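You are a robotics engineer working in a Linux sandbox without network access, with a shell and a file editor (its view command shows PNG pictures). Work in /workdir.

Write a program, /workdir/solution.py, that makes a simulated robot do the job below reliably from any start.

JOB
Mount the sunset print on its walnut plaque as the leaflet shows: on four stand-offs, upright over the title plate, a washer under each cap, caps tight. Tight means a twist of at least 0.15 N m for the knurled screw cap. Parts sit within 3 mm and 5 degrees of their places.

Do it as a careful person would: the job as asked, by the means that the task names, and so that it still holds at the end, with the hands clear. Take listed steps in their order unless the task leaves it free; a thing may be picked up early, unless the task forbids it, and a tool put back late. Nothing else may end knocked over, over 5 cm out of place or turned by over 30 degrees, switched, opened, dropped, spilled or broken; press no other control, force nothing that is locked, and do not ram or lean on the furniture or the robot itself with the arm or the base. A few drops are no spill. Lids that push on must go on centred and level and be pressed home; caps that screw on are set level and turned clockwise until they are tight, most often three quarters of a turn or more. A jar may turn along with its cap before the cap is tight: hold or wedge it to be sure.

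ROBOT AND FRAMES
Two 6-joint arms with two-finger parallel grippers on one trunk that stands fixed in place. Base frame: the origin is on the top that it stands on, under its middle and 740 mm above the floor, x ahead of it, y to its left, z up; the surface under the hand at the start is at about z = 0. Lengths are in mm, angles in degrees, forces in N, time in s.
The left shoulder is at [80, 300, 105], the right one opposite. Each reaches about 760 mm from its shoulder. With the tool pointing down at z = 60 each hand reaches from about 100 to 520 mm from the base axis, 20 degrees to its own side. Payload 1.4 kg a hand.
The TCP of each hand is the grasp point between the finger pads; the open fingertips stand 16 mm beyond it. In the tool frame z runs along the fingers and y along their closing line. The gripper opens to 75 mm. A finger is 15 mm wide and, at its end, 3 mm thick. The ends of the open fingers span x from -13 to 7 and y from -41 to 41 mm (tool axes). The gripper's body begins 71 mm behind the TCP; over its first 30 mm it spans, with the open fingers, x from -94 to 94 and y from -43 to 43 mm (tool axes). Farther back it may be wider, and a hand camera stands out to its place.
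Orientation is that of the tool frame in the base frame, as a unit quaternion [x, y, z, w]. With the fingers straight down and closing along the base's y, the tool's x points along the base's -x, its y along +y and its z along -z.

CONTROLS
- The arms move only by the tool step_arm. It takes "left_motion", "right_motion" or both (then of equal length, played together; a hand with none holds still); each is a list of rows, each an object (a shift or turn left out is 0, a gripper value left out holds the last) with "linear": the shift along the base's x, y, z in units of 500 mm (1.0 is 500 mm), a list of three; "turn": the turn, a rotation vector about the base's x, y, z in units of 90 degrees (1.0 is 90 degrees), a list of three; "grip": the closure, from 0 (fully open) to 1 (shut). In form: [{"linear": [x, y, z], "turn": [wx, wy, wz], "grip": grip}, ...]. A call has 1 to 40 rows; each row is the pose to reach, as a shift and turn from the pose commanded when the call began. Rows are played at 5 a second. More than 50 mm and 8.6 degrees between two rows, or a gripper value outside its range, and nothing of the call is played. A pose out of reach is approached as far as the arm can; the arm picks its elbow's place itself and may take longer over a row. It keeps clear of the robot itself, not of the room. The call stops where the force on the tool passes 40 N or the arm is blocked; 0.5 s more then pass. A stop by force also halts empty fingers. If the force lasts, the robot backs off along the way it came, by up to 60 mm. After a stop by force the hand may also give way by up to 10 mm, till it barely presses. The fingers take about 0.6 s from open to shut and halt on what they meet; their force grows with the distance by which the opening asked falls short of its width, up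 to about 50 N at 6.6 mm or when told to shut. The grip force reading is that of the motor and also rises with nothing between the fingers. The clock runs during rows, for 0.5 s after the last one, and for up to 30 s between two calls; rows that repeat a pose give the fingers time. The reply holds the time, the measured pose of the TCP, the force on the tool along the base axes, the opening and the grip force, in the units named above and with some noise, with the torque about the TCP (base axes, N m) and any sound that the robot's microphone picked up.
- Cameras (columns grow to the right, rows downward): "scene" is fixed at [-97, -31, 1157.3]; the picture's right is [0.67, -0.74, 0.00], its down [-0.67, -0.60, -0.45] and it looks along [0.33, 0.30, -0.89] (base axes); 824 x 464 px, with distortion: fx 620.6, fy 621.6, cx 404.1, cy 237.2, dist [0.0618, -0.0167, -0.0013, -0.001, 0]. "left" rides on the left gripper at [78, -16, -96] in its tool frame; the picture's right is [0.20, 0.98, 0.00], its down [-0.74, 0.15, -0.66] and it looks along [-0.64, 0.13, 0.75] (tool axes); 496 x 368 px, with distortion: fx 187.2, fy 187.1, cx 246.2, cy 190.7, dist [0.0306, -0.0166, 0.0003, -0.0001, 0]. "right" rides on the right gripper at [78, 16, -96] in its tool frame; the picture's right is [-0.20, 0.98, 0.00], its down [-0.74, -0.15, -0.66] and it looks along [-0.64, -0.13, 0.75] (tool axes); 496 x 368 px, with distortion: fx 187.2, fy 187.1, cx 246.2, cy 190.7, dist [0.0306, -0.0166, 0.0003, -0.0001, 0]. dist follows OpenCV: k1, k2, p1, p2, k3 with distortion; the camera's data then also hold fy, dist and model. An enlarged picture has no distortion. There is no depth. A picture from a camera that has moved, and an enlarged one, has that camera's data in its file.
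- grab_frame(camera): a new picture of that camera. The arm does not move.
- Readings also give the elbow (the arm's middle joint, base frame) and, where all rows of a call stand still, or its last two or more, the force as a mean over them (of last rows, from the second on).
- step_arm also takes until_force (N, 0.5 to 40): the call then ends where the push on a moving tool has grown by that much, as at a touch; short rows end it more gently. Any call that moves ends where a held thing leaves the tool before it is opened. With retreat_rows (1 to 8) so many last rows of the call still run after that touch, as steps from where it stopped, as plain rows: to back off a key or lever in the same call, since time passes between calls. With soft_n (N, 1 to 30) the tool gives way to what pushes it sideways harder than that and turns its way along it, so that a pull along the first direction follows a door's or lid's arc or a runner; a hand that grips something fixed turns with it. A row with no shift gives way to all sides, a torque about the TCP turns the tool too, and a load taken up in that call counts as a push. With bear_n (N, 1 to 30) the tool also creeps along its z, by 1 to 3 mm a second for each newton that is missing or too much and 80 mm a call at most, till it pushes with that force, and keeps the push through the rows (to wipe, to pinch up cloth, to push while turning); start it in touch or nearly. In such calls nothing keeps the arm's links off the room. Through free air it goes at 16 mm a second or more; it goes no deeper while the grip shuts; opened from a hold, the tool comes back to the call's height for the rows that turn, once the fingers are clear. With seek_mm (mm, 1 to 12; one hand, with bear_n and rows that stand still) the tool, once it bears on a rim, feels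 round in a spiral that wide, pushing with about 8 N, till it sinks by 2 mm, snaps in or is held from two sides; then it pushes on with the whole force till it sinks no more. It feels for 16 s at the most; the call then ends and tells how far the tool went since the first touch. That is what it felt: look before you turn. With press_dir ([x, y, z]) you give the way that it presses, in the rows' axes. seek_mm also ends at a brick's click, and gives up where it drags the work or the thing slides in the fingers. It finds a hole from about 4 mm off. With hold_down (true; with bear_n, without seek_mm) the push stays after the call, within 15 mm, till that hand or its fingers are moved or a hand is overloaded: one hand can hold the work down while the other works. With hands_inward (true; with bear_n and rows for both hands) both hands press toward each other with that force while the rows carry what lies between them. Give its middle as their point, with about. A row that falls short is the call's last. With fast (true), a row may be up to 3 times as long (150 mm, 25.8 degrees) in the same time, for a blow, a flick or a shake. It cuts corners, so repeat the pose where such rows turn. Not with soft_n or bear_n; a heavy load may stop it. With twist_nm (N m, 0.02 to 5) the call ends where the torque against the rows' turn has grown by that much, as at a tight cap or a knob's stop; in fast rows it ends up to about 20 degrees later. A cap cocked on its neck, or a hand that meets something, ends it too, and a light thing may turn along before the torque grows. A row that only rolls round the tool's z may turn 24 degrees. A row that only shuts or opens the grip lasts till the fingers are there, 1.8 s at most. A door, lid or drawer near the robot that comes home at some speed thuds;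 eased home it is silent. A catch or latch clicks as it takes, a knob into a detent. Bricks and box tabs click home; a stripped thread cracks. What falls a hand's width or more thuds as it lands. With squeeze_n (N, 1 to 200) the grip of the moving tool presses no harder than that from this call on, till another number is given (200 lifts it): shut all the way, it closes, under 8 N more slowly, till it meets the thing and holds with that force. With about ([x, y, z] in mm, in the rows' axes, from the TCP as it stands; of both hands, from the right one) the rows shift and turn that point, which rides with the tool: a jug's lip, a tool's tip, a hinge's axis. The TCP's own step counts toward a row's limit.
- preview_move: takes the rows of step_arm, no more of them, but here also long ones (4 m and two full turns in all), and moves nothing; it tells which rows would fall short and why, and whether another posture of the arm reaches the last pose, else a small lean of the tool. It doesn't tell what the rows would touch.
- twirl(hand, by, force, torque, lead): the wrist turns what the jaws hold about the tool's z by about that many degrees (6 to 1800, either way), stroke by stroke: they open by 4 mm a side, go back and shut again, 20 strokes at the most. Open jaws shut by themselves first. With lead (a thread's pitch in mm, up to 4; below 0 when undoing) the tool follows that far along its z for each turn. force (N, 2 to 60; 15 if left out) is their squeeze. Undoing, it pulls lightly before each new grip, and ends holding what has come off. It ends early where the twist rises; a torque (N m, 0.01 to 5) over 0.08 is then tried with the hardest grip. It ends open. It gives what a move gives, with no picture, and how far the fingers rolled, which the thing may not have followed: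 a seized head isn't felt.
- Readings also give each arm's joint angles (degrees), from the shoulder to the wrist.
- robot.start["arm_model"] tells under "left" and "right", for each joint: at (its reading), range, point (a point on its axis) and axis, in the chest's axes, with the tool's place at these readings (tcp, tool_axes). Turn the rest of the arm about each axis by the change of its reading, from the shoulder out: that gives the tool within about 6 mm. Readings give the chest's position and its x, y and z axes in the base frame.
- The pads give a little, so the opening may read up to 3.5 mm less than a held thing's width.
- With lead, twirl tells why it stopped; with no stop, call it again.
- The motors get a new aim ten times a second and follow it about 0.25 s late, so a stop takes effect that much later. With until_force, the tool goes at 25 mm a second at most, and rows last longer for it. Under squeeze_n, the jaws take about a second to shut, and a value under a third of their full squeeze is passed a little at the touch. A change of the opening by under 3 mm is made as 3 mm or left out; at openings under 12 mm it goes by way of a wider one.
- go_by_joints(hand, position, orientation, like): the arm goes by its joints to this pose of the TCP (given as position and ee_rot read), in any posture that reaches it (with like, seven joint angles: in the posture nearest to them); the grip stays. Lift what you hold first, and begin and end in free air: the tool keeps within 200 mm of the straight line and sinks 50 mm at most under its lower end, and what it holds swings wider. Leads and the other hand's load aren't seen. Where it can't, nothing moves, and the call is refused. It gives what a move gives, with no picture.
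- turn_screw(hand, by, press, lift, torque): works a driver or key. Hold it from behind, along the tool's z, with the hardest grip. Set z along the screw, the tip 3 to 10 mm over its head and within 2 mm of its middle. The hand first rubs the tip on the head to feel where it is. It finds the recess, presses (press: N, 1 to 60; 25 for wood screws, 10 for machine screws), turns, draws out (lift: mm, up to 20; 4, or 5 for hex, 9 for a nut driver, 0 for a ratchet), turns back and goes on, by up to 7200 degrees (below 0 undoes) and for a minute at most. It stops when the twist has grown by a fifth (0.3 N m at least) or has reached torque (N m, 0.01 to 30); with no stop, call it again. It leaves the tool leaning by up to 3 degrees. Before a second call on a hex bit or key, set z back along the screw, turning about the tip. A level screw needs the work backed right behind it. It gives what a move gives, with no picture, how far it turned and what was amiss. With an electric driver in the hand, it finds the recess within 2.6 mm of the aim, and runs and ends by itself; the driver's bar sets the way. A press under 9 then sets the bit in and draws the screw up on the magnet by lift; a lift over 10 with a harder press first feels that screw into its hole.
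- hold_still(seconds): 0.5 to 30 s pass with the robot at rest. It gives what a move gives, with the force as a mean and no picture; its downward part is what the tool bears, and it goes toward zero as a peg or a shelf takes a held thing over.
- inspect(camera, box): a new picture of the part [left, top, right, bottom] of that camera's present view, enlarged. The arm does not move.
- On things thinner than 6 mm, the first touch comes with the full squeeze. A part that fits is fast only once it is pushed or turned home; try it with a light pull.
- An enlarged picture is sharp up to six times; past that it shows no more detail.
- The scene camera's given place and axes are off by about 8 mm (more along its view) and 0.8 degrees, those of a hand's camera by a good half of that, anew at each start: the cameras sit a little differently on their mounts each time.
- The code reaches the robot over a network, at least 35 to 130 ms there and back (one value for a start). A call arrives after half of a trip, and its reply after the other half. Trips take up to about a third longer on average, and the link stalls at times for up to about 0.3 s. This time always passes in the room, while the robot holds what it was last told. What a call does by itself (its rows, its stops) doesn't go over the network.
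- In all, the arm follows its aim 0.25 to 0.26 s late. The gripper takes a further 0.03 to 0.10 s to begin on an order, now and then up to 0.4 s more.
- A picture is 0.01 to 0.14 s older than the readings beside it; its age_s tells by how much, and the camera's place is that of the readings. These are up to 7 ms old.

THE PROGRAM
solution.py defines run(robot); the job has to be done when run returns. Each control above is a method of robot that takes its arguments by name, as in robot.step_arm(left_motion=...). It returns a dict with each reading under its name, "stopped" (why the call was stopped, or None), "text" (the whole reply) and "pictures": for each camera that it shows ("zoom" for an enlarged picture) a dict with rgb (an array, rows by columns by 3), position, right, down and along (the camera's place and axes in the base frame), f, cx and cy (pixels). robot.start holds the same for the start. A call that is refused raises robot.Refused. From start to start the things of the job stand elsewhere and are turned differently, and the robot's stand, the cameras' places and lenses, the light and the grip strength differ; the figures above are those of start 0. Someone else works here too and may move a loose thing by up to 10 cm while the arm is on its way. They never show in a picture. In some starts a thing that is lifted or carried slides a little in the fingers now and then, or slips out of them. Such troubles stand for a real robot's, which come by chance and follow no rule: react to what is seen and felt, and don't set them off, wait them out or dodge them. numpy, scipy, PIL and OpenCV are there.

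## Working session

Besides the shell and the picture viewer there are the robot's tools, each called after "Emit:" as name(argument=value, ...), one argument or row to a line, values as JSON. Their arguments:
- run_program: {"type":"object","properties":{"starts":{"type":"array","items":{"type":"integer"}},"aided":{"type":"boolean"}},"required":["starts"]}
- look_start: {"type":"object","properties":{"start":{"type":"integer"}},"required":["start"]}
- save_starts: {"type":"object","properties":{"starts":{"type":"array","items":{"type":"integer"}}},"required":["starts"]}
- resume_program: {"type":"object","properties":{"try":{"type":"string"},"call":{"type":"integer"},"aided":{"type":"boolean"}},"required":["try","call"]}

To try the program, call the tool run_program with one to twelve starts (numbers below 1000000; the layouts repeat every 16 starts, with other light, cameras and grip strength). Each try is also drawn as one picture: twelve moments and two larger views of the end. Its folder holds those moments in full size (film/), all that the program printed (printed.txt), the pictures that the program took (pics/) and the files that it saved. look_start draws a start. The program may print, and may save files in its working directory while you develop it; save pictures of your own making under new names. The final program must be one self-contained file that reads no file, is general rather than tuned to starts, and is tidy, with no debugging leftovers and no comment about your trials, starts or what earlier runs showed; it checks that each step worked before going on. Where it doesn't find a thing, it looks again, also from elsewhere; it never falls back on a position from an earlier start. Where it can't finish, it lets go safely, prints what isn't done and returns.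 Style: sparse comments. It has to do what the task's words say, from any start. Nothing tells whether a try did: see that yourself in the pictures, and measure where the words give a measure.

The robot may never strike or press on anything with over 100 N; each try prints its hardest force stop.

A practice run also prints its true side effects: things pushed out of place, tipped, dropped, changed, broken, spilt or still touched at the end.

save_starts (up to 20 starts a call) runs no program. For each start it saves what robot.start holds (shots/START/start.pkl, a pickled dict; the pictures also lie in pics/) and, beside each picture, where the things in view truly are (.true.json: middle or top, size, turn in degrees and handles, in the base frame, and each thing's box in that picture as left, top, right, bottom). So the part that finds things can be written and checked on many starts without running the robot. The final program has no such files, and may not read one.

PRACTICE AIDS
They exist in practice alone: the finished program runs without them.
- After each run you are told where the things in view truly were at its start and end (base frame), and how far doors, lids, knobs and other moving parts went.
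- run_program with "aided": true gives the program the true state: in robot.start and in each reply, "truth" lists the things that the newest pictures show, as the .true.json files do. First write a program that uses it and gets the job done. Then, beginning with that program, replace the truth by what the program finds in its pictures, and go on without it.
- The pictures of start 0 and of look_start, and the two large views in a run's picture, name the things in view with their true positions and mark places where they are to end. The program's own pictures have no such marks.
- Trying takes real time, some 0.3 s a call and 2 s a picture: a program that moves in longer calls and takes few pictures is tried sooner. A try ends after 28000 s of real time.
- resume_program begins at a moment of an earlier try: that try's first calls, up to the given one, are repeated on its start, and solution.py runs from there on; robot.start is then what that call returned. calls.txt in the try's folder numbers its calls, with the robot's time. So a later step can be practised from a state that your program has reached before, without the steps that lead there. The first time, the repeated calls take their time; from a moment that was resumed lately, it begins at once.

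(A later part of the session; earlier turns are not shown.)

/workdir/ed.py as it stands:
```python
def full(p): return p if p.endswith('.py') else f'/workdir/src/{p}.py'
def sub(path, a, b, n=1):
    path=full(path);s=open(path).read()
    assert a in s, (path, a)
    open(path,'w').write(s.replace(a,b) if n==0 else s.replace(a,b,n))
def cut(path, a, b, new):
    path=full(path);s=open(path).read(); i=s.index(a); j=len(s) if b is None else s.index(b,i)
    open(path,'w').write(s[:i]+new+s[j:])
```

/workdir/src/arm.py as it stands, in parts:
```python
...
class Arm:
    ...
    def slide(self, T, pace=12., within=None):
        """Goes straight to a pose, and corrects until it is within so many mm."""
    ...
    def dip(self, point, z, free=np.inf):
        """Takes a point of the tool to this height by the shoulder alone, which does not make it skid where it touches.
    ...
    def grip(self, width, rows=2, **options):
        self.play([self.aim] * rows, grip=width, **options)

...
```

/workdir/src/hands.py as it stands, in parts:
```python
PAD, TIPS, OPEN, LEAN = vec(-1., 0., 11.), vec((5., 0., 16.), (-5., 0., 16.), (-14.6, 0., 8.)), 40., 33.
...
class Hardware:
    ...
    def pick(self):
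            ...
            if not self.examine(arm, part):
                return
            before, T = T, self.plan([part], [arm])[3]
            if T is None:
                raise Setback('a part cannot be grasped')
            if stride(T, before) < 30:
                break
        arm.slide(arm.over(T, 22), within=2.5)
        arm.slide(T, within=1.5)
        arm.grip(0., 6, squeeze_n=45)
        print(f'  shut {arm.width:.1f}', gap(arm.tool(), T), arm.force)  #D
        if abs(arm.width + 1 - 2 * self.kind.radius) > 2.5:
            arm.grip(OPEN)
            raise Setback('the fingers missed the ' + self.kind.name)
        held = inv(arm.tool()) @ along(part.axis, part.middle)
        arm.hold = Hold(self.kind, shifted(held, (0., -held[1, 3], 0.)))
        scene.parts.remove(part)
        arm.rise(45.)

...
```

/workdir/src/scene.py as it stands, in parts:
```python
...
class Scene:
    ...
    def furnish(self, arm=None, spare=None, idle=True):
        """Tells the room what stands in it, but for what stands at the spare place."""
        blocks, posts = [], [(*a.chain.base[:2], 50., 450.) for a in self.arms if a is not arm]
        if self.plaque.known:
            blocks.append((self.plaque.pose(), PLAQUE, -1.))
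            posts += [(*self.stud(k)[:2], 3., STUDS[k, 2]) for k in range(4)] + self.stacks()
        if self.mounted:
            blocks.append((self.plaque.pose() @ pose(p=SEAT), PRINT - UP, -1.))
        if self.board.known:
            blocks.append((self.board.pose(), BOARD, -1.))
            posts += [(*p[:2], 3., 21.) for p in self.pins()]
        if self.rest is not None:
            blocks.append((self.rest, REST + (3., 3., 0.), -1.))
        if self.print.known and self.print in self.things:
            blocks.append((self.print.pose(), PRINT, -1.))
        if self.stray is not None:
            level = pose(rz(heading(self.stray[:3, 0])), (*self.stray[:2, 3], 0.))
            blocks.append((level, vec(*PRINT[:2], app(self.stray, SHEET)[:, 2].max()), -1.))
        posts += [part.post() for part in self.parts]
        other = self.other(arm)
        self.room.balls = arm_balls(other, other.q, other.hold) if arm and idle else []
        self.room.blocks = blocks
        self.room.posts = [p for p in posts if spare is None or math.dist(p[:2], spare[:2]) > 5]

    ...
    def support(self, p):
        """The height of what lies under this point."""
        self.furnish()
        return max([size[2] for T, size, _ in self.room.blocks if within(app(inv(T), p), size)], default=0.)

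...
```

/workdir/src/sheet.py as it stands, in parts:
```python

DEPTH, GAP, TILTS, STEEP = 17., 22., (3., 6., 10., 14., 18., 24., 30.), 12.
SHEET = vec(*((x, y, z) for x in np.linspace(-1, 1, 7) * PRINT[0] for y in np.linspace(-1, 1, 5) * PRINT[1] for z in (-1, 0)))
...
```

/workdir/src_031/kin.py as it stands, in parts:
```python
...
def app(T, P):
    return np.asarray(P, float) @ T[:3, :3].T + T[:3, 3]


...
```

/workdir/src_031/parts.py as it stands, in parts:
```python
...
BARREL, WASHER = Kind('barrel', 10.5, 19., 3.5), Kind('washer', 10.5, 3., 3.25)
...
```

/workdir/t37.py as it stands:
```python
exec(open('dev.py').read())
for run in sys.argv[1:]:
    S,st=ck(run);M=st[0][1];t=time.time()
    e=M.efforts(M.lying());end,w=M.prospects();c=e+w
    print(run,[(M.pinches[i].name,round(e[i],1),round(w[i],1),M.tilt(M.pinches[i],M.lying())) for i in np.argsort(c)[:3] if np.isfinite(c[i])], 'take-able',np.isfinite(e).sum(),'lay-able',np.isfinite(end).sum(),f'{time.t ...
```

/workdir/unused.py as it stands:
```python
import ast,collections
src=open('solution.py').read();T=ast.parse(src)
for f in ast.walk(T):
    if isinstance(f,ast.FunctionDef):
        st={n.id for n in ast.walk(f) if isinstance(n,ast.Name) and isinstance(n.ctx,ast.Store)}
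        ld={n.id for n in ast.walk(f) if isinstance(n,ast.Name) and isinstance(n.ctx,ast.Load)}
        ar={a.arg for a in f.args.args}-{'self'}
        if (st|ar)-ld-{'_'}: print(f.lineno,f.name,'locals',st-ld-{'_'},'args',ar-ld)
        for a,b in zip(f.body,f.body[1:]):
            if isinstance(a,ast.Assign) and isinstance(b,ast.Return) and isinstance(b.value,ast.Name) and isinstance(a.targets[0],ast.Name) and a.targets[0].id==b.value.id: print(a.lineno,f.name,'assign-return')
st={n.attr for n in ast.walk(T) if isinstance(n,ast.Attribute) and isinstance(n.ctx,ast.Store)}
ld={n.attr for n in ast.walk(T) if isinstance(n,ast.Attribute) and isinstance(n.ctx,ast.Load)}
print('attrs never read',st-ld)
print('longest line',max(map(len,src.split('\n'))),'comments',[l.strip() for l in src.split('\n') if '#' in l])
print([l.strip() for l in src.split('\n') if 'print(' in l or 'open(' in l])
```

```bash
cd /workdir && grep -E "tighten|stroke|check" runs/032_start173/dbg.txt | tail -62 | cut -c1-190; grep -E "tighten|stroke|check|twist" runs/032_start177/dbg.txt | sed -n 9,40p | cut -c1-190
```

```text
  check 1.00 74 z 30.2 [ 0.54 -1.28  0.75 -0.91 -0.95  0.  ]
  check 0.92 66 z 30.0 [-0.35  0.38  0.46 -0.72 -0.   -0.  ]
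  check 1.00 68 z 29.9 [ 0.49 -1.04  0.4   0.1  -0.   -0.  ]
  check 0.81 55 z 40.5 [-0.3   0.73 -0.99  0.58  0.23 -0.  ]
  check 0.87 59 z 41.5 [-0.45 -1.37 -0.   -0.07  0.01  0.  ]
  check 0.88 60 z 41.0 [-0.44 -0.27 -0.45 -0.17 -0.17 -0.  ]
  check 0.84 57 z 41.7 [-0.83  1.46  0.2   0.22  0.1  -0.  ]
  check 0.97 66 z 41.9 [-0.03 -0.04  0.38  0.07  0.03 -0.  ]
  check 0.87 59 z 41.5 [ 0.02 -0.02  0.   -0.05 -0.02 -0.  ]
  check 0.94 64 z 40.0 [-0.   -0.26 -1.53  0.27  0.08  0.  ]
tighten 3 left 0.0 [450] 21
  check 0.80 63 z 54.0 [-0.32 -0.65  1.4   1.44 -0.23 -0.13]
  check 0.92 73 z 52.7 [-0.14  0.19  0.11 -0.63  0.17 -0.06]
  stroke False False w 20.4 turned 199 of 0 [-0.36 -1.38  0.73 -0.4  -0.44  1.98] [ 3.1 -0.7 -0.1] [-0.14 -0.07  0.08] [0.33 0.46 1.63]
  stroke False False w 20.8 turned 199 of 199 [-0.38 -1.16  0.6  -0.2  -0.87  1.76] [ 3.1 -1.5  2.3] [-0.06  0.    0.05] [1.41 1.21 3.51]
  stroke False False w 20.4 turned 199 of 398 [-0.48 -1.36  0.74 -0.37 -0.47  1.35] [ 3.8 -0.8  0.5] [-0.06 -0.15  0.1 ] [1.06 0.66 2.68]
  stroke False False w 20.6 turned 199 of 597 [-0.29 -1.32  0.76 -0.27 -0.7   1.59] [ 4.3 -0.9  0.8] [0.07 0.07 0.09] [1.54 0.18 3.22]
  check 0.94 75 z 50.6 [-0.07 -0.32  0.19 -0.64  0.41  0.08]
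  stroke False False w 20.8 turned 200 of 796 [-0.29 -1.58  0.94 -0.5  -0.    1.32] [ 3.7 -1.5  0.6] [-0.06 -0.11  0.04] [ 1.42 -1.23  1.2 ]
  stroke True False w 20.2 turned 200 of 996 [-0.4  -1.26  0.67 -0.02  0.12  1.12] [ 3.5 -1.5  1.1] [-0.01  0.08  0.04] [ 1.96 -1.9   2.6 ]
  stroke True False w 20.6 turned 199 of 1196 [-0.38 -1.21  0.55  0.02 -0.05  1.43] [ 2.6 -0.5 -0.4] [-0.07 -0.11  0.07] [ 1.66 -1.21  2.58]
  stroke True True w 19.0 turned 48 of 1395 [0. 0. 0. 0. 0. 0.] [ 0.2 -0.6 -0.2] [ 0.06  0.03 -0.16] [1.52 0.11 4.93]
  check 0.93 74 z 49.1 [-0.24 -0.28  0.09 -0.89  0.24  0.04]
tighten 1 right 0.0 [520] 21
  check 0.94 74 z 53.7 [ 0.55 -0.16  1.13  1.73 -0.1  -0.11]
  check 0.95 75 z 53.2 [ 0.01  0.04  0.56  0.69  0.72 -0.06]
  stroke False False w 20.8 turned 200 of 0 [-0.07 -1.6   0.64 -0.59  0.35  1.13] [3.2 3.3 1. ] [-0.02 -0.04  0.07] [ 0.51 -0.5   1.26]
  stroke False False w 20.4 turned 200 of 200 [ 0.02 -1.48  0.64 -0.63  0.54  1.28] [2.9 2.  0.6] [ 0.01 -0.11  0.08] [ 1.64 -1.62  1.  ]
  stroke False False w 20.6 turned 200 of 400 [-0.05 -1.51  0.61 -0.64  0.38  1.33] [ 2.4  2.8 -1.2] [ 0.01 -0.04  0.06] [ 0.62 -1.05  0.82]
  stroke False False w 20.8 turned 199 of 600 [-0.28 -1.31  0.54 -0.51 -0.37  1.28] [ 1.3  2.7 -0.2] [ 0.02 -0.06  0.06] [ 0.36 -0.47  1.36]
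  check 0.90 72 z 51.4 [ 0.42 -0.08  0.97  1.26  0.54 -0.01]
  stroke False False w 20.4 turned 200 of 799 [ 0.04 -1.62  0.62 -0.74  0.62  1.17] [1.4 2.3 0.9] [ 0.04 -0.12  0.1 ] [ 1.21 -1.91  0.53]
  stroke True False w 20.6 turned 200 of 999 [-0.15 -1.39  0.66 -0.72  0.52  1.06] [4.2 3.6 1.3] [-0.03 -0.03  0.06] [ 0.48 -0.71  1.61]
  stroke True False w 20.6 turned 200 of 1199 [-0.06 -1.54  0.69 -0.75  0.77  0.97] [1.4 2.2 1.2] [-0.13  0.03  0.06] [ 1.52 -1.56  0.64]
  stroke True True w 20.4 turned 45 of 1399 [0. 0. 0. 0. 0. 0.] [ 0.   1.4 -0.3] [-0.06  0.26 -0.13] [-0.81  0.47  1.66]
  check 0.92 73 z 49.6 [ 0.5   0.06  0.61  1.2   0.52 -0.01]
tighten 2 right 12.0 [500] 20
  check 0.89 71 z 52.8 [-0.8  -0.34  0.17 -0.25  0.28  0.03]
  check 0.90 72 z 52.6 [ 0.13 -0.38  0.03  0.08  0.34 -0.05]
  stroke False False w 20.4 turned 189 of 0 [ 0.21  1.48 -0.65  0.29  0.93  1.18] [-4.8 -5.2 -0.3] [-0.01 -0.07  0.08] [-0.01  0.11  2.37]
  stroke False False w 20.6 turned 190 of 189 [ 0.36  1.24 -0.66  0.04  0.61  1.11] [-3.3 -4.  -0.3] [ 0.18 -0.15  0.1 ] [-0.3  -1.08  0.5 ]
  stroke False False w 20.8 turned 190 of 379 [ 0.48  1.46 -1.57  0.61  0.22  1.23] [-2.8 -3.7  0. ] [ 0.   -0.02  0.09] [-1.31 -1.35 -1.81]
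  stroke False False w 20.6 turned 190 of 569 [ 0.52  1.05 -0.66 -0.16  0.19  1.35] [-3.1 -3.7 -1.8] [0.04 0.13 0.05] [-1.48 -1.79 -0.87]
  check 0.91 73 z 51.3 [ 0.39 -0.72  0.73  0.43  0.2  -0.11]
  stroke False False w 20.6 turned 190 of 759 [ 0.53  1.44 -0.96  0.09  0.9   1.13] [-4.1 -5.8 -0.2] [ 0.03 -0.02  0.04] [-0.48 -3.92  0.06]
  stroke True False w 20.6 turned 190 of 949 [ 0.36  0.9  -0.07 -0.68  0.41  1.23] [-4.5 -6.4  0. ] [ 0.12 -0.07  0.08] [-1.79 -1.47  0.66]
  stroke True False w 20.4 turned 190 of 1139 [ 0.35  1.15 -0.42 -0.26  0.6   1.04] [-6.1 -6.2  0.7] [ 0.1  -0.16  0.05] [-0.75 -1.24  0.97]
  stroke True True w 20.4 turned 153 of 1329 [0. 0. 0. 0. 0. 0.] [-0.4 -0.6 -0.3] [ 0.05 -0.04 -0.2 ] [ 1.06 -1.73  0.34]
  check 0.90 72 z 49.3 [ 0.54 -0.41  0.31  0.21  0.21 -0.1 ]
tighten 0 left 0.0 [440] 21
  check 0.95 75 z 54.6 [-0.35 -0.64  2.    1.31 -1.87 -0.21]
  check 0.94 75 z 52.7 [-0.13  0.5   0.05 -1.86  0.2  -0.01]
  stroke False False w 20.4 turned 199 of 0 [-0.38  0.15 -0.15  0.49  0.39  1.3 ] [ 2.3 -2.4  1.4] [ 0.02 -0.11  0.08] [ 0.17 -2.82 -0.62]
  stroke False False w 20.8 turned 200 of 199 [-0.46  0.06 -0.13  0.56  0.58  1.18] [ 2.4 -2.   1.7] [-0.04 -0.01  0.07] [-0.11 -3.61 -0.16]
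  stroke False False w 21.0 turned 200 of 399 [-0.48 -0.12  0.    0.38  0.68  0.98] [ 2.7 -1.6  1.3] [0.07 0.22 0.08] [-0.17 -3.44 -0.34]
  stroke False False w 20.4 turned 199 of 599 [-0.5  -0.    0.21  0.17  0.44  1.37] [ 2.4 -0.6  2.8] [-0.04  0.09  0.06] [ 0.04 -3.01  1.22]
  check 0.92 73 z 50.6 [-0.08  0.11  0.12  1.05 -1.4   0.04]
  stroke False False w 20.6 turned 200 of 798 [-0.41  0.11 -0.07  0.25  0.42  1.25] [ 1.7 -1.1  2.2] [-0.06 -0.08  0.08] [-0.38 -3.13 -0.19]
  stroke True False w 20.8 turned 200 of 998 [-0.34  0.17  0.04  0.15  1.3   1.18] [ 1.2 -2.4  3.1] [-0.03  0.01  0.1 ] [-0.28 -2.34  1.45]
  stroke True False w 20.4 turned 200 of 1198 [-0.54  0.01 -0.02  0.24  0.71  0.89] [ 3.7 -2.8  2.6] [0.05 0.37 0.07] [-0.64 -2.8   0.11]
  stroke True True w 20.6 turned 57 of 1398 [0. 0. 0. 0. 0. 0.] [2.7 0.6 2.5] [-0.06 -0.08 -0.27] [2.17 1.08 1.42]
  check 0.93 74 z 48.7 [-0.06  0.39 -0.34 -1.87  0.38 -0.06]
  check 0.88 60 z 41.5 [-0.44 -0.5  -0.02  0.46  0.25 -0.  ]
  check 0.82 56 z 40.7 [-1.29 -0.71 -0.83 -0.55 -0.07  0.  ]
  check 0.84 57 z 40.6 [-1.01 -1.23 -0.9   0.47  0.7  -0.  ]
  check 0.87 59 z 41.7 [-0.04 -0.05  0.2  -0.02  0.01 -0.  ]
  check 0.93 63 z 41.0 [ 0.    0.17 -0.45 -0.03 -0.05  0.  ]
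  check 0.96 65 z 40.2 [-0.26 -0.22 -1.34  0.02  0.08 -0.  ]
tighten 1 left 0.0 [460] 21
  check 0.96 76 z 54.9 [ 0.77 -1.01  2.29  1.76 -0.74 -0.24]
  check 0.96 77 z 54.0 [ 0.64 -0.57  1.4  -0.97  0.22 -0.  ]
  stroke False False w 20.5 turned 200 of 0 [ 0.01 -0.78  0.83  0.82  0.65  1.25] [ 2.1 -0.2  0.8] [-0.02 -0.11  0.08] [-0.03 -1.12  0.61]
  stroke False False w 20.5 turned 200 of 200 [-0.25 -0.3   0.83  0.75 -0.4   1.28] [2.5 1.4 2.6] [-0.12 -0.09  0.05] [ 0.43 -1.02  3.08]
  stroke False False w 20.8 turned 200 of 399 [-0.13 -0.82  0.91  0.65  0.66  0.82] [ 3.4 -0.2  1.3] [-0.1   0.15  0.06] [ 0.49 -0.73  1.89]
  stroke False False w 20.5 turned 200 of 600 [-0.34 -0.7   0.76  0.87 -0.5   1.01] [3.  0.6 2.1] [-0.02 -0.07  0.03] [ 0.42 -0.55  1.41]
  check 0.95 76 z 51.9 [ 0.68 -0.51  1.41 -0.94  0.2   0.01]
  stroke False False w 20.5 turned 200 of 799 [-0.16 -0.78  0.93  0.67 -0.32  1.03] [ 0.6 -1.   2. ] [-0.07 -0.19  0.06] [-0.2  -1.72  0.72]
  stroke True True w 20.8 turned 18 of 999 [0. 0. 0. 0. 0. 0.] [0.3 0.7 1.7] [-0.04 -0.2  -0.11] [1.3  0.32 2.83]
   twist 2 0.1 0.06
   twist 4 2.3 0.08
   twist 6 3.8 0.08
  stroke True False w 20.5 turned 200 of 1017 [-0.2  -0.77  1.08  0.38  0.45  1.25] [ 2.2 -0.4  1.8] [-0.02 -0.2   0.04] [-0.47 -1.36  2.51]
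  stroke True False w 20.1 turned 200 of 1217 [-0.39 -0.55  0.89  0.46 -0.24  1.09] [ 1.6 -0.2  2.7] [0.02 0.07 0.09] [-0.74 -0.66  2.34]
  check 0.91 73 z 49.7 [ 0.16 -0.55  0.71 -0.91  0.27  0.01]
  stroke True True w 20.5 turned 17 of 1416 [0. 0. 0. 0. 0. 0.] [ 1.7 -0.7  0.8] [ 0.06  0.08 -0.27] [1.32 1.13 3.34]
   twist 2 0.2 0.09
   twist 4 0.7 0.29
   twist 6 2.7 0.28
   twist 8 4.2 0.34
   twist 10 6.4 0.38
  check 0.93 74 z 49.7 [ 0.2  -0.36  0.65 -0.85 -0.11  0.  ]
tighten 0 left 0.0 [510] 21
  check 0.99 79 z 52.9 [ 0.13 -0.02  0.31  1.22  0.19 -0.1 ]
  check 0.93 74 z 53.4 [ 0.4   0.22  0.77  1.02  0.84 -0.1 ]
```

```bash
cd /workdir && cp -r src src_032 && python3 - <<'E'
from ed import *
sub('scene',"posts = [], [(*a.chain.base[:2], 50., 450.) for a in self.arms if a is not arm]","posts = [], [(*a.chain.base[:2], 85. if arm else 50., 450.) for a in self.arms if a is not arm]")
sub('sheet',"(3., 6., 10., 14., 18., 24., 30.)","(3., 6., 10., 14., 18., 24., 30., 33.)")
sub('hands',"""        arm.slide(T, within=1.5)
        arm.grip(0., 6, squeeze_n=45)
""","""        arm.slide(T, within=1.5)
        if self.kind is WASHER and part.middle[2] < scene.support(part.middle) + 3.5:
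            # fingertips that do not rest on the ground could wedge the thin washer under them
            arm.dip(PAD, app(T, PAD)[2] - 3.5)
            arm.grip(0., 4, squeeze_n=14)
        arm.grip(0., 6, squeeze_n=45)
""")
E
(python3 t37.py 031_start111 031_start127 032_start159 032_start175 032_start191 032_start164 032_start162 > /tmp/a.txt &); python3 t37.py 032_start171 029_start107 029_start98 029_start100 032_start173 029_start103 029_start104 | sed 's/np.float64//g'; sleep 25; sed 's/np.float64//g' /tmp/a.txt
```

```text
032_start171 [(('l', 1, 0, 30, 1), (2.6), (8.5), 18.0), (('l', 1, 0, 15, 1), (2.3), (8.8), 14.0), (('l', 1, 28, 15, 1), (2.3), (9.0), 14.0)] take-able 19 lay-able 22 14s
029_start107 [(('l', 2, -40, 30, -1), (6.3), (4.9), 30.0), (('l', 1, 0, 15, 1), (2.6), (8.8), 18.0), (('l', 1, 28, 15, 1), (2.6), (9.0), 18.0)] take-able 19 lay-able 22 15s
029_start98 [(('r', 2, 0, -30, 1), (3.6), (2.8), 24.0), (('r', 2, 0, -45, 1), (3.0), (4.0), 24.0), (('r', 2, -20, -45, 1), (3.0), (4.0), 24.0)] take-able 15 lay-able 49 17s
029_start100 [(('r', 2, 0, 0, 1), (1.7), (3.6), 18.0), (('r', 2, -20, 0, 1), (0.8), (6.1), 10.0), (('r', 2, -40, -15, 1), (0.5), (6.4), 10.0)] take-able 11 lay-able 28 20s
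032_start173 [(('l', 1, 28, -15, 1), (1.7), (3.6), 14.0), (('l', 1, 55, 0, 1), (1.1), (4.2), 14.0), (('l', 1, 0, -15, 1), (2.0), (3.4), 18.0)] take-able 17 lay-able 56 19s
029_start103 [(('l', 1, 55, -15, 1), (1.2), (4.9), 14.0), (('l', 1, 28, -15, 1), (2.2), (4.4), 18.0), (('l', 2, -20, -30, -1), (3.9), (2.9), 24.0)] take-able 24 lay-able 49 14s
029_start104 [(('l', 1, -28, 15, 1), (3.7), (2.6), 24.0), (('l', 1, 0, 30, 1), (3.8), (2.7), 24.0), (('l', 1, -28, 30, 1), (3.8), (2.9), 24.0)] take-able 38 lay-able 33 12s
031_start111 [(('r', 2, -20, -15, 1), (8.5), (2.3), 33.0), (('r', 2, -40, -30, 1), (8.7), (5.4), 33.0), (('l', 2, -40, -30, -1), (8.5), (8.5), 33.0)] take-able 3 lay-able 36 20s
031_start127 [(('r', 2, -40, -30, 1), (8.7), (5.4), 33.0), (('l', 2, -40, -30, -1), (8.3), (8.5), 33.0)] take-able 2 lay-able 36 20s
032_start159 [(('r', 2, -40, -30, 1), (8.7), (5.4), 33.0), (('l', 2, -40, -30, -1), (8.3), (8.5), 33.0)] take-able 2 lay-able 36 21s
032_start175 [(('r', 2, -40, -30, 1), (8.5), (5.4), 33.0), (('l', 2, -40, -30, -1), (8.4), (8.5), 33.0)] take-able 2 lay-able 37 20s
032_start191 [(('r', 2, -40, -30, 1), (8.6), (5.4), 33.0), (('l', 2, -40, -30, -1), (8.5), (8.5), 33.0)] take-able 2 lay-able 36 20s
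032_start164 [(('r', 2, 0, 0, 1), (1.7), (3.9), 18.0), (('r', 2, -20, 0, 1), (0.8), (6.1), 10.0), (('r', 2, -40, -15, 1), (0.6), (6.4), 10.0)] take-able 10 lay-able 28 18s
```

```bash
cd /workdir && ls && cat build.sh && wc -l src/*.py && diff -r src src_032 | head -80
```

```text
__pycache__
a1.txt
a2.txt
aims.py
bias.pkl
build.sh
col0.py
collect.py
dev.py
e.py
ed.py
err0.py
exam.pkl
exp
fg0.py
fg1.py
fg2.py
fg3.py
held.pkl
kin_check.py
lagfit.py
last.sh
lay.py
lint.py
o1.txt
o2.txt
p1.py
p2.py
pc.py
pics
pl0.py
pl1.py
plot.py
replay.py
res.sh
runs
seats.pkl
selffit.py
sheet.py
shots
show.py
smoke.py
solution.py
src
src_020
src_022
src_023
src_024
src_025
src_026
src_027
src_029
src_030
src_031
src_032
start0
t.py
t1.py
t10.py
t11.py
t12.py
t13.py
t14.py
t15.py
t16.py
t17.py
t18.py
t19.py
t2.py
t20.py
t21.py
t22.py
t23.py
t24.py
t25.py
t26.py
t27.py
t28.py
t29.py
t3.py
t30.py
t31.py
t32.py
t33.py
t34.py
t35.py
t36.py
t37.py
t38.py
t39.py
t4.py
t40.py
t5.py
t6.py
t7.py
t8.py
t9.py
tile.py
unused.py
v
world.py
#!/bin/bash
cd /workdir
S=""; for m in kin cam edge things belief arm find parts room scene hands sheet caps job; do [ -f src/$m.py ] && S="$S src/$m.py"; done
if [ -n "$1" ]; then cat $S exp/base.py exp/$1.py > solution.py; else cat $S | grep -v '#D$' > solution.py; fi
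python3 -m py_compile solution.py && wc -l solution.py
   315 src/arm.py
    58 src/belief.py
    89 src/cam.py
   127 src/caps.py
   134 src/edge.py
   149 src/find.py
   383 src/hands.py
    75 src/job.py
   133 src/kin.py
   164 src/parts.py
   187 src/room.py
   316 src/scene.py
   526 src/sheet.py
   170 src/things.py
  2826 total
diff -r src/hands.py src_032/hands.py
217,220d216
<         if self.kind is WASHER and part.middle[2] < scene.support(part.middle) + 3.5:
<             # fingertips that do not rest on the ground could wedge the thin washer under them
<             arm.dip(PAD, app(T, PAD)[2] - 3.5)
<             arm.grip(0., 4, squeeze_n=14)
diff -r src/scene.py src_032/scene.py
90c90
<         blocks, posts = [], [(*a.chain.base[:2], 85. if arm else 50., 450.) for a in self.arms if a is not arm]
---
>         blocks, posts = [], [(*a.chain.base[:2], 50., 450.) for a in self.arms if a is not arm]
diff -r src/sheet.py src_032/sheet.py
3c3
< DEPTH, GAP, TILTS, STEEP = 17., 22., (3., 6., 10., 14., 18., 24., 30., 33.), 12.
---
> DEPTH, GAP, TILTS, STEEP = 17., 22., (3., 6., 10., 14., 18., 24., 30.), 12.
```

```bash
cd /workdir; ls runs | tail -20
```

```text
031_start127
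031_start129
031_start130
031_start134
031_start143
031_start145
031_start146
031_start150
032_start159
032_start161
032_start162
032_start164
032_start166
032_start170
032_start171
032_start173
032_start175
032_start177
032_start178
032_start191
```

```bash
cd /workdir && ./build.sh && python3 lint.py; python3 unused.py; grep -nE '#|"""' solution.py | cut -c1-190
```

```text
2767 solution.py
globals? {}
attrs? {'block_diag': 'track', 'start': '__init__', 'Refused': 'settle', 'go_by_joints': 'settle', 'equations': 'hand_faces'}
unused ['run']
490 board_model locals set() args {'view'}
1070 model locals set() args {'view'}
1405 camera locals set() args {'view'}
1408 shake locals set() args {'view'}
attrs never read set()
longest line 145 comments ['# base shift, joint offsets, camera shift and turn, backlash, what remains near the present posture', '# with the wrist nearly folded, a sudden step would upset its other joints', '# fingertips that do not rest on the ground could wedge the thin washer under them']
["print('Not done: one cap has no washer under it.')", 'print(f\'Not done: {", ".join(name for name, _ in stages)} ({why}).\')']
1:"""Mounts the sunset print on its plaque: stand-offs, print, washers, caps.
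4:"""
77:    """Fingers down, the camera looking toward yaw; lean swings the fingertips that way."""
82:    """The yaw of a tool pose whose fingers point down."""
87:    """Kinematics of one arm. Angles: base, shoulder, elbow, wrist pitch, wrist yaw, roll."""
130:        """Degrees left to the nearest joint limit or to the stretched elbow."""
151:    """A picture with its camera. T takes camera coordinates to the base frame."""
176:        """Pixels of points given in camera coordinates."""
196:        """Whether these pixels lie in the picture and are not covered."""
202:        """A copy that leaves out what lies behind these convex sets of points."""
219:        """The part of the picture that is span mm wide round this point (camera coordinates)."""
226:    """Points on a thing's edges. The outside lies toward D x (line of sight); r rounds the edge."""
273:    """Looks across each edge point for the real edge. Gives model points, found pixels, normals, quality."""
302:    """Shift (mm) and turn (degrees) that take pose B to pose A."""
315:    """T and cov count the prior in; info and pull are what the picture alone tells about gap(pose, T)."""
327:        """Standard deviation (mm) of where a point of the model lies."""
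333:    """Fits a thing's pose to its edges. cov tells how well T0 is known (base axes), swell by how many mm its size may deceive."""
368:    """Redness, blueness and brightness of a colour, each against the table's."""
476:    """stack: the height up to which each stud is hidden. The print has too much play on the studs to count."""
501:    """The outline of both fingers in the tool frame."""
519:    """Convex pieces of the gripper in the tool frame."""
530:    """Kalman filter over the arms' errors and the places of the large things."""
552:        """Lets errors of size sigma give way to new ones."""
570:        """Takes in that f(state) is zero within noise, unless that is too unlikely."""
588:    """A step went wrong in a way that another try may mend."""
592:    """The robot ended a move early."""
596:    """No hand's camera can be taken to where it would see a thing."""
600:    """The size of a step between two poses in mm, a turn counted like the shift that takes as long."""
606:    """Joint turns that undo an error, by the joints whose jerks disturb least."""
616:    """One arm. Joint angles are as read; poses are true ones, as far as the belief knows the arm's errors."""
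624:        # base shift, joint offsets, camera shift and turn, backlash, what remains near the present posture
635:        """The joint angles, refined by the position, which is read more finely."""
654:        """By how much the joints trail their aims on their ways down and up, from weight and friction."""
676:        """The camera's pose in the tool frame."""
701:        """How far (mm, degrees) the camera may have been from there."""
708:        """Learns from the fingers' outline where the camera sits on the hand."""
726:        """Plays joint aims as rows."""
751:        """Makes the commanded pose, from which rows count, the present one."""
761:        """Goes through these joint angles, aiming ahead by what friction holds back."""
788:        """Joint angles along a straight line to this pose, or None."""
795:        """Goes straight to a pose, and corrects until it is within so many mm."""
808:        """The pose so far above this one. Near its own base the hand also has to give way outward."""
814:        """Goes up as far as it can, swinging the fingers outward where the wrist needs that."""
821:        """Turns some joints a little, step after step; the others are left to their friction."""
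826:            # with the wrist nearly folded, a sudden step would upset its other joints
832:        """Turns joints, some after a step back, and learns by how much they fall short."""
840:        """By how much (x, y) a point of the tool would miss its goal if the shoulder alone took it down, and its height."""
846:        """Brings a point of the tool close over its goal. Joints move in jerks, so as few as will do are tried until it fits."""
859:        """Takes a point of the tool to this height by the shoulder alone, which does not make it skid where it touches.
861:        Above the height free, only friction can have held it back."""
874:        """Opens the fingers in small steps, so that they push what they meet and do not strike it."""
879:        """A picture taken at rest."""
892:        """An enlarged picture, span mm wide at this point."""
898:    """A grid over the table."""
905:        """The picture laid on the level z, and how well each cell is seen."""
950:    """The likeliest places (x, y, yaw) of a pattern of colours, with their scores."""
969:    """A large flat thing whose place the belief keeps."""
981:        """Fits the thing in this picture and in an enlarged one from the same place."""
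1002:        """How many points of its edges this picture should show, those seen aslant counting less."""
1007:        """Learns from a fit, unless it is poor or too far from what is believed."""
1014:        """Learns from this picture if it shows the thing. Gives the fit or None."""
1019:        """Searches these pictures for the thing. Once known, it is not expected to have turned far."""
1064:    """A round part. Its frame has z along the axis and the origin in its middle."""
1071:        """mirror: its faces are upright, and so take the colour of what it lies on."""
1094:        """How high the middle lies over its support."""
1103:    """A pose at p with its z along this axis."""
1110:    """How much speaks against a steel part lying like this: wood within its outline, knurls on its face, a hole in a closed end."""
1128:    """Tries the ways in which a part could lie at this pixel, and gives the best fit. rest tells how high it would lie."""
1162:    """Means over a ring round every cell."""
1170:    """Round tops of a part's size in a picture: kind, pixel and score of each."""
1197:    """Pixels where a close picture shows a round outline of a part's size, the clearest first."""
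1216:    """Balls (x, y, z, radius) that stand for the camera, the wrist and the hand, in the tool frame."""
1243:    """How far the hand keeps from its own arm: truly, and as the robot judges it, which goes by the readings."""
1258:    """For each of these joint angles: balls on the hand and forearm, and the tool's pose."""
1269:    """A few balls round the forearm, the hand and what it holds."""
1275:    """Convex sets of points round the links, the hand and the camera."""
1287:    """What the arms must keep clear of."""
1295:        """Where the top is bare, where things stand on it, and where it ends at the wall and the leaflets."""
1317:        """How far each ball is from the nearest thing; tall things count as 12 mm nearer."""
1333:        """The least distance kept at each of these joint angles. Only the fingers may come down to the table."""
1345:        """Whether a path in the joints keeps the margin, or near its ends what they keep."""
1353:        """A clear path in the joints, or None."""
1373:        """Grows random paths from both ends till two of them meet."""
1388:    """Joint angles for this pose, the fingers swung outward as far as that takes."""
1398:    """The fixed camera."""
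1429:    """A small part as last seen: its middle, and how often and how well it has shown as each kind."""
1445:    """Both arms, and what they have seen."""
1479:        """The posts that the parts on the studs make."""
1483:        """Tells the room what stands in it, but for what stands at the spare place."""
1507:        """Furnishes the room for a hand that may touch the print, and keeps this berth from the stand-offs."""
1517:        """The height of what lies under this point."""
1522:        """A cost for coming near to joint limits and things in these poses; infinite if they can't be taken."""
1544:        """Folds the arm away to its own side."""
1555:        """Sweeps the hand's camera over the table, from the middle outward as far as the wall allows."""
1575:        """Surveys the table again, each time from other places."""
1587:        """A new place from which a hand's camera looks down on these points, best from this far: cost, arm and joint angles."""
1607:        """Takes a hand to such a place, and gives its arm."""
1621:        """Learns where the hand stands to this stud. Gives a close picture of the stud."""
1634:        """Takes a hand that is down among the things out of them."""
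1643:        """Lifts the hands clear after a setback, and looks for a part that has left the fingers."""
1666:        """Learns from a picture where a thing lies, also if it has been moved. Gives the fit or None."""
1675:        """Adds the loose parts that these pictures show."""
1695:        """The height at which a part would stand here."""
1700:        """Tells how high the middle of a part lies here, by its kind and axis: on a pin, on what is under it, or leaning."""
1710:    """A round part in the fingers: its middle in the tool frame, and the lean of the tool that sets it upright."""
1728:        """The tool's pose that puts the part's foot here."""
1733:        """A pose over this stud in which the part does not hide it from the camera."""
1738:        """Finds in a picture how the part sits in the fingers. Tells whether it was made out."""
1752:        """Where the foot seems to be when it is on this stud's top; the pictures tell depth less well than direction."""
1756:        """Turns a cap back before it is lifted off a stud, since its thread may have caught."""
1764:    """A cost for a stretched elbow or a bent wrist, with which fine moves come out jerky."""
1769:    """Tool poses that would hold a part by its flanks, each with a cost."""
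1783:    """Brings the small parts of one kind to the studs."""
1791:        """Does what comes next. Tells whether every stud has its part."""
1815:        """Lets go of the part. It has to be checked, and after the last one so have the others."""
1823:        """A part that has left the fingers on its way to a stud is looked for on that stud first."""
1830:        """A cost for going back to where something went wrong, most of all in the same way."""
1838:        """The cheapest way to put a part that is held like this on a stud: cost, stud and yaw."""
1854:        """Whether one of the arms could seat an upright part for less than this cost."""
1859:        """How low the part's foot may go. A fingertip that touched a corner of the loose print would make it flip."""
1864:        """The height of the part's foot at which it is let go."""
1868:        """The cheapest grasp of one of these parts, counting what must follow: cost, arm, part and tool pose."""
1889:        """Joint angles from which to look at a grasp before making it."""
1919:            # fingertips that do not rest on the ground could wedge the thin washer under them
1932:        """Takes a close look at where and how a part lies. Tells whether it is of the right kind."""
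1957:        """Free places on the table, those handiest for the arm at the plaque first."""
1969:        """Stands the held part on the table as upright as can be, to take it again in a better way."""
1996:        """Looks at the stud and the held part. Tells whether the part was made out."""
2026:        """Lowers the part, and tells whether the stud has gone into it. depths: how far down it seemed in the tries before."""
2046:        """How high the middle of the part on this stud is, about z; None if the picture shows no such part."""
2052:        """Makes sure that the part rests on its stud, if need be from several places."""
2065:        """Searches for a part that should be on this stud; it may be leaning against it."""
2082:    """A way to hold the print by its faces. T is the tool's pose in the print's frame; away takes the fingers off it."""
2095:    """The print as it rides on a carrier, an arm or the plaque. The belief keeps how it has shifted about a pivot."""
2113:        """Learns from this picture, also trying these poses of the print. Tells whether it was found."""
2119:    """The print at P on a support of some size, over whose far edge it tips when lifted at a spot."""
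2125:        """That edge, as a pose with x away from the spot; None if the print would tip over a corner."""
2135:        """The pose of a tool that holds the print, tipped by tilt, as T; or its edge, with the print tipped only by lift."""
2141:        """Tool poses: holding the tipped print, round the edge of the lying one, and drawn back from that."""
2146:        """How far the open fingers stay from the print's faces."""
2153:    """A way to shove the print on the tips of the studs: the back of a finger meets its rim as the gripper opens."""
2163:        """How far to push so that the holes miss their studs least, and by how much that lessens the misses."""
2169:        """The pose from which to push; hand tells which finger does it."""
2174:        """The opening at which the finger meets the rim."""
2179:    """Brings the print from its rest onto the studs, if need be from hand to hand."""
2191:        """The pinches to choose from, and the cost of passing the print from each to each."""
2203:        """Does what comes next. Tells whether the print is mounted."""
2219:        """The print is too thin to show in the opening, but the motor presses harder on it than on nothing."""
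2234:        """Lays the print where that is easiest."""
2249:        """The cost of making or giving up this pinch, and the tilt that it takes."""
2272:        """For each pinch, the cost of laying the print on the studs from it, and of making it and all that must follow."""
2289:        """The other hand's pinch and the print's pose for a hand-over; None if the print is better laid down as it is held."""
2299:        """The best place to hold the print level for this pinch of the other hand, with its cost."""
2320:        """Looks whether the print lies as believed. If not, its rest may have been moved with it."""
2330:        """Goes to this pose, and feels there what it is to hold nothing."""
2372:        """Has the other hand's camera find how the print sits in the fingers. Tells whether it also saw the plaque."""
2389:        """Learns where the plaque is from what the print leaves to be seen of it. Tells whether that was enough."""
2414:        """Opens the fingers that are round the print's edge and takes them away."""
2424:        """Takes the print over the place where it is to lie, or aside of that by a swing of the arm. Gives its tilt."""
2432:        """Lays the print down. The fingers stay shut while it is so steep that it would slide."""
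2442:        """Lays the print on the tips of the studs, its holes as near to them as can be."""
2463:        """Takes a first look at the print on the studs."""
2468:        """Looks from above whether the print has dropped onto the stand-offs, still rests on studs, or has left them."""
2482:        """Finds how the print lies, which may have shifted so far. Each hole is on the tip of its stud, or round its foot."""
2504:        """The push that does most for its cost: push, arm, finger and lean."""
2522:        """Shoves the print a little toward where its holes meet the studs."""
2545:        """Searches for the print, which may lie anyhow: where it was last, and then all over the table."""
2580:    """Sets the caps on the studs and screws them down."""
2597:        """Also looks whether the washer is still there; if not, it has to be seen to first."""
2612:        """The tool's pose at this cap. The fingers keep farther from the print while no cap holds it down."""
2617:        """The longest run of yaws, clockwise, through which this arm can turn the cap."""
2632:        """Turns the hand about the stud."""
2637:        """Grips the cap, turns it and goes back: fast with a grip that would slip, near the end slowly. Tells whether it is tight."""
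2657:        """Twists on in small steps with the hardest grip, till the wrist bears well over the twist that is asked or the fingers slip."""
2673:        """Turns the cap until it is tight and has come down."""
2703:    """Finds the plaque, the print, the board and the small parts."""
2732:    """Runs a stage to its end. Gives the last setback if it cannot be finished."""
```

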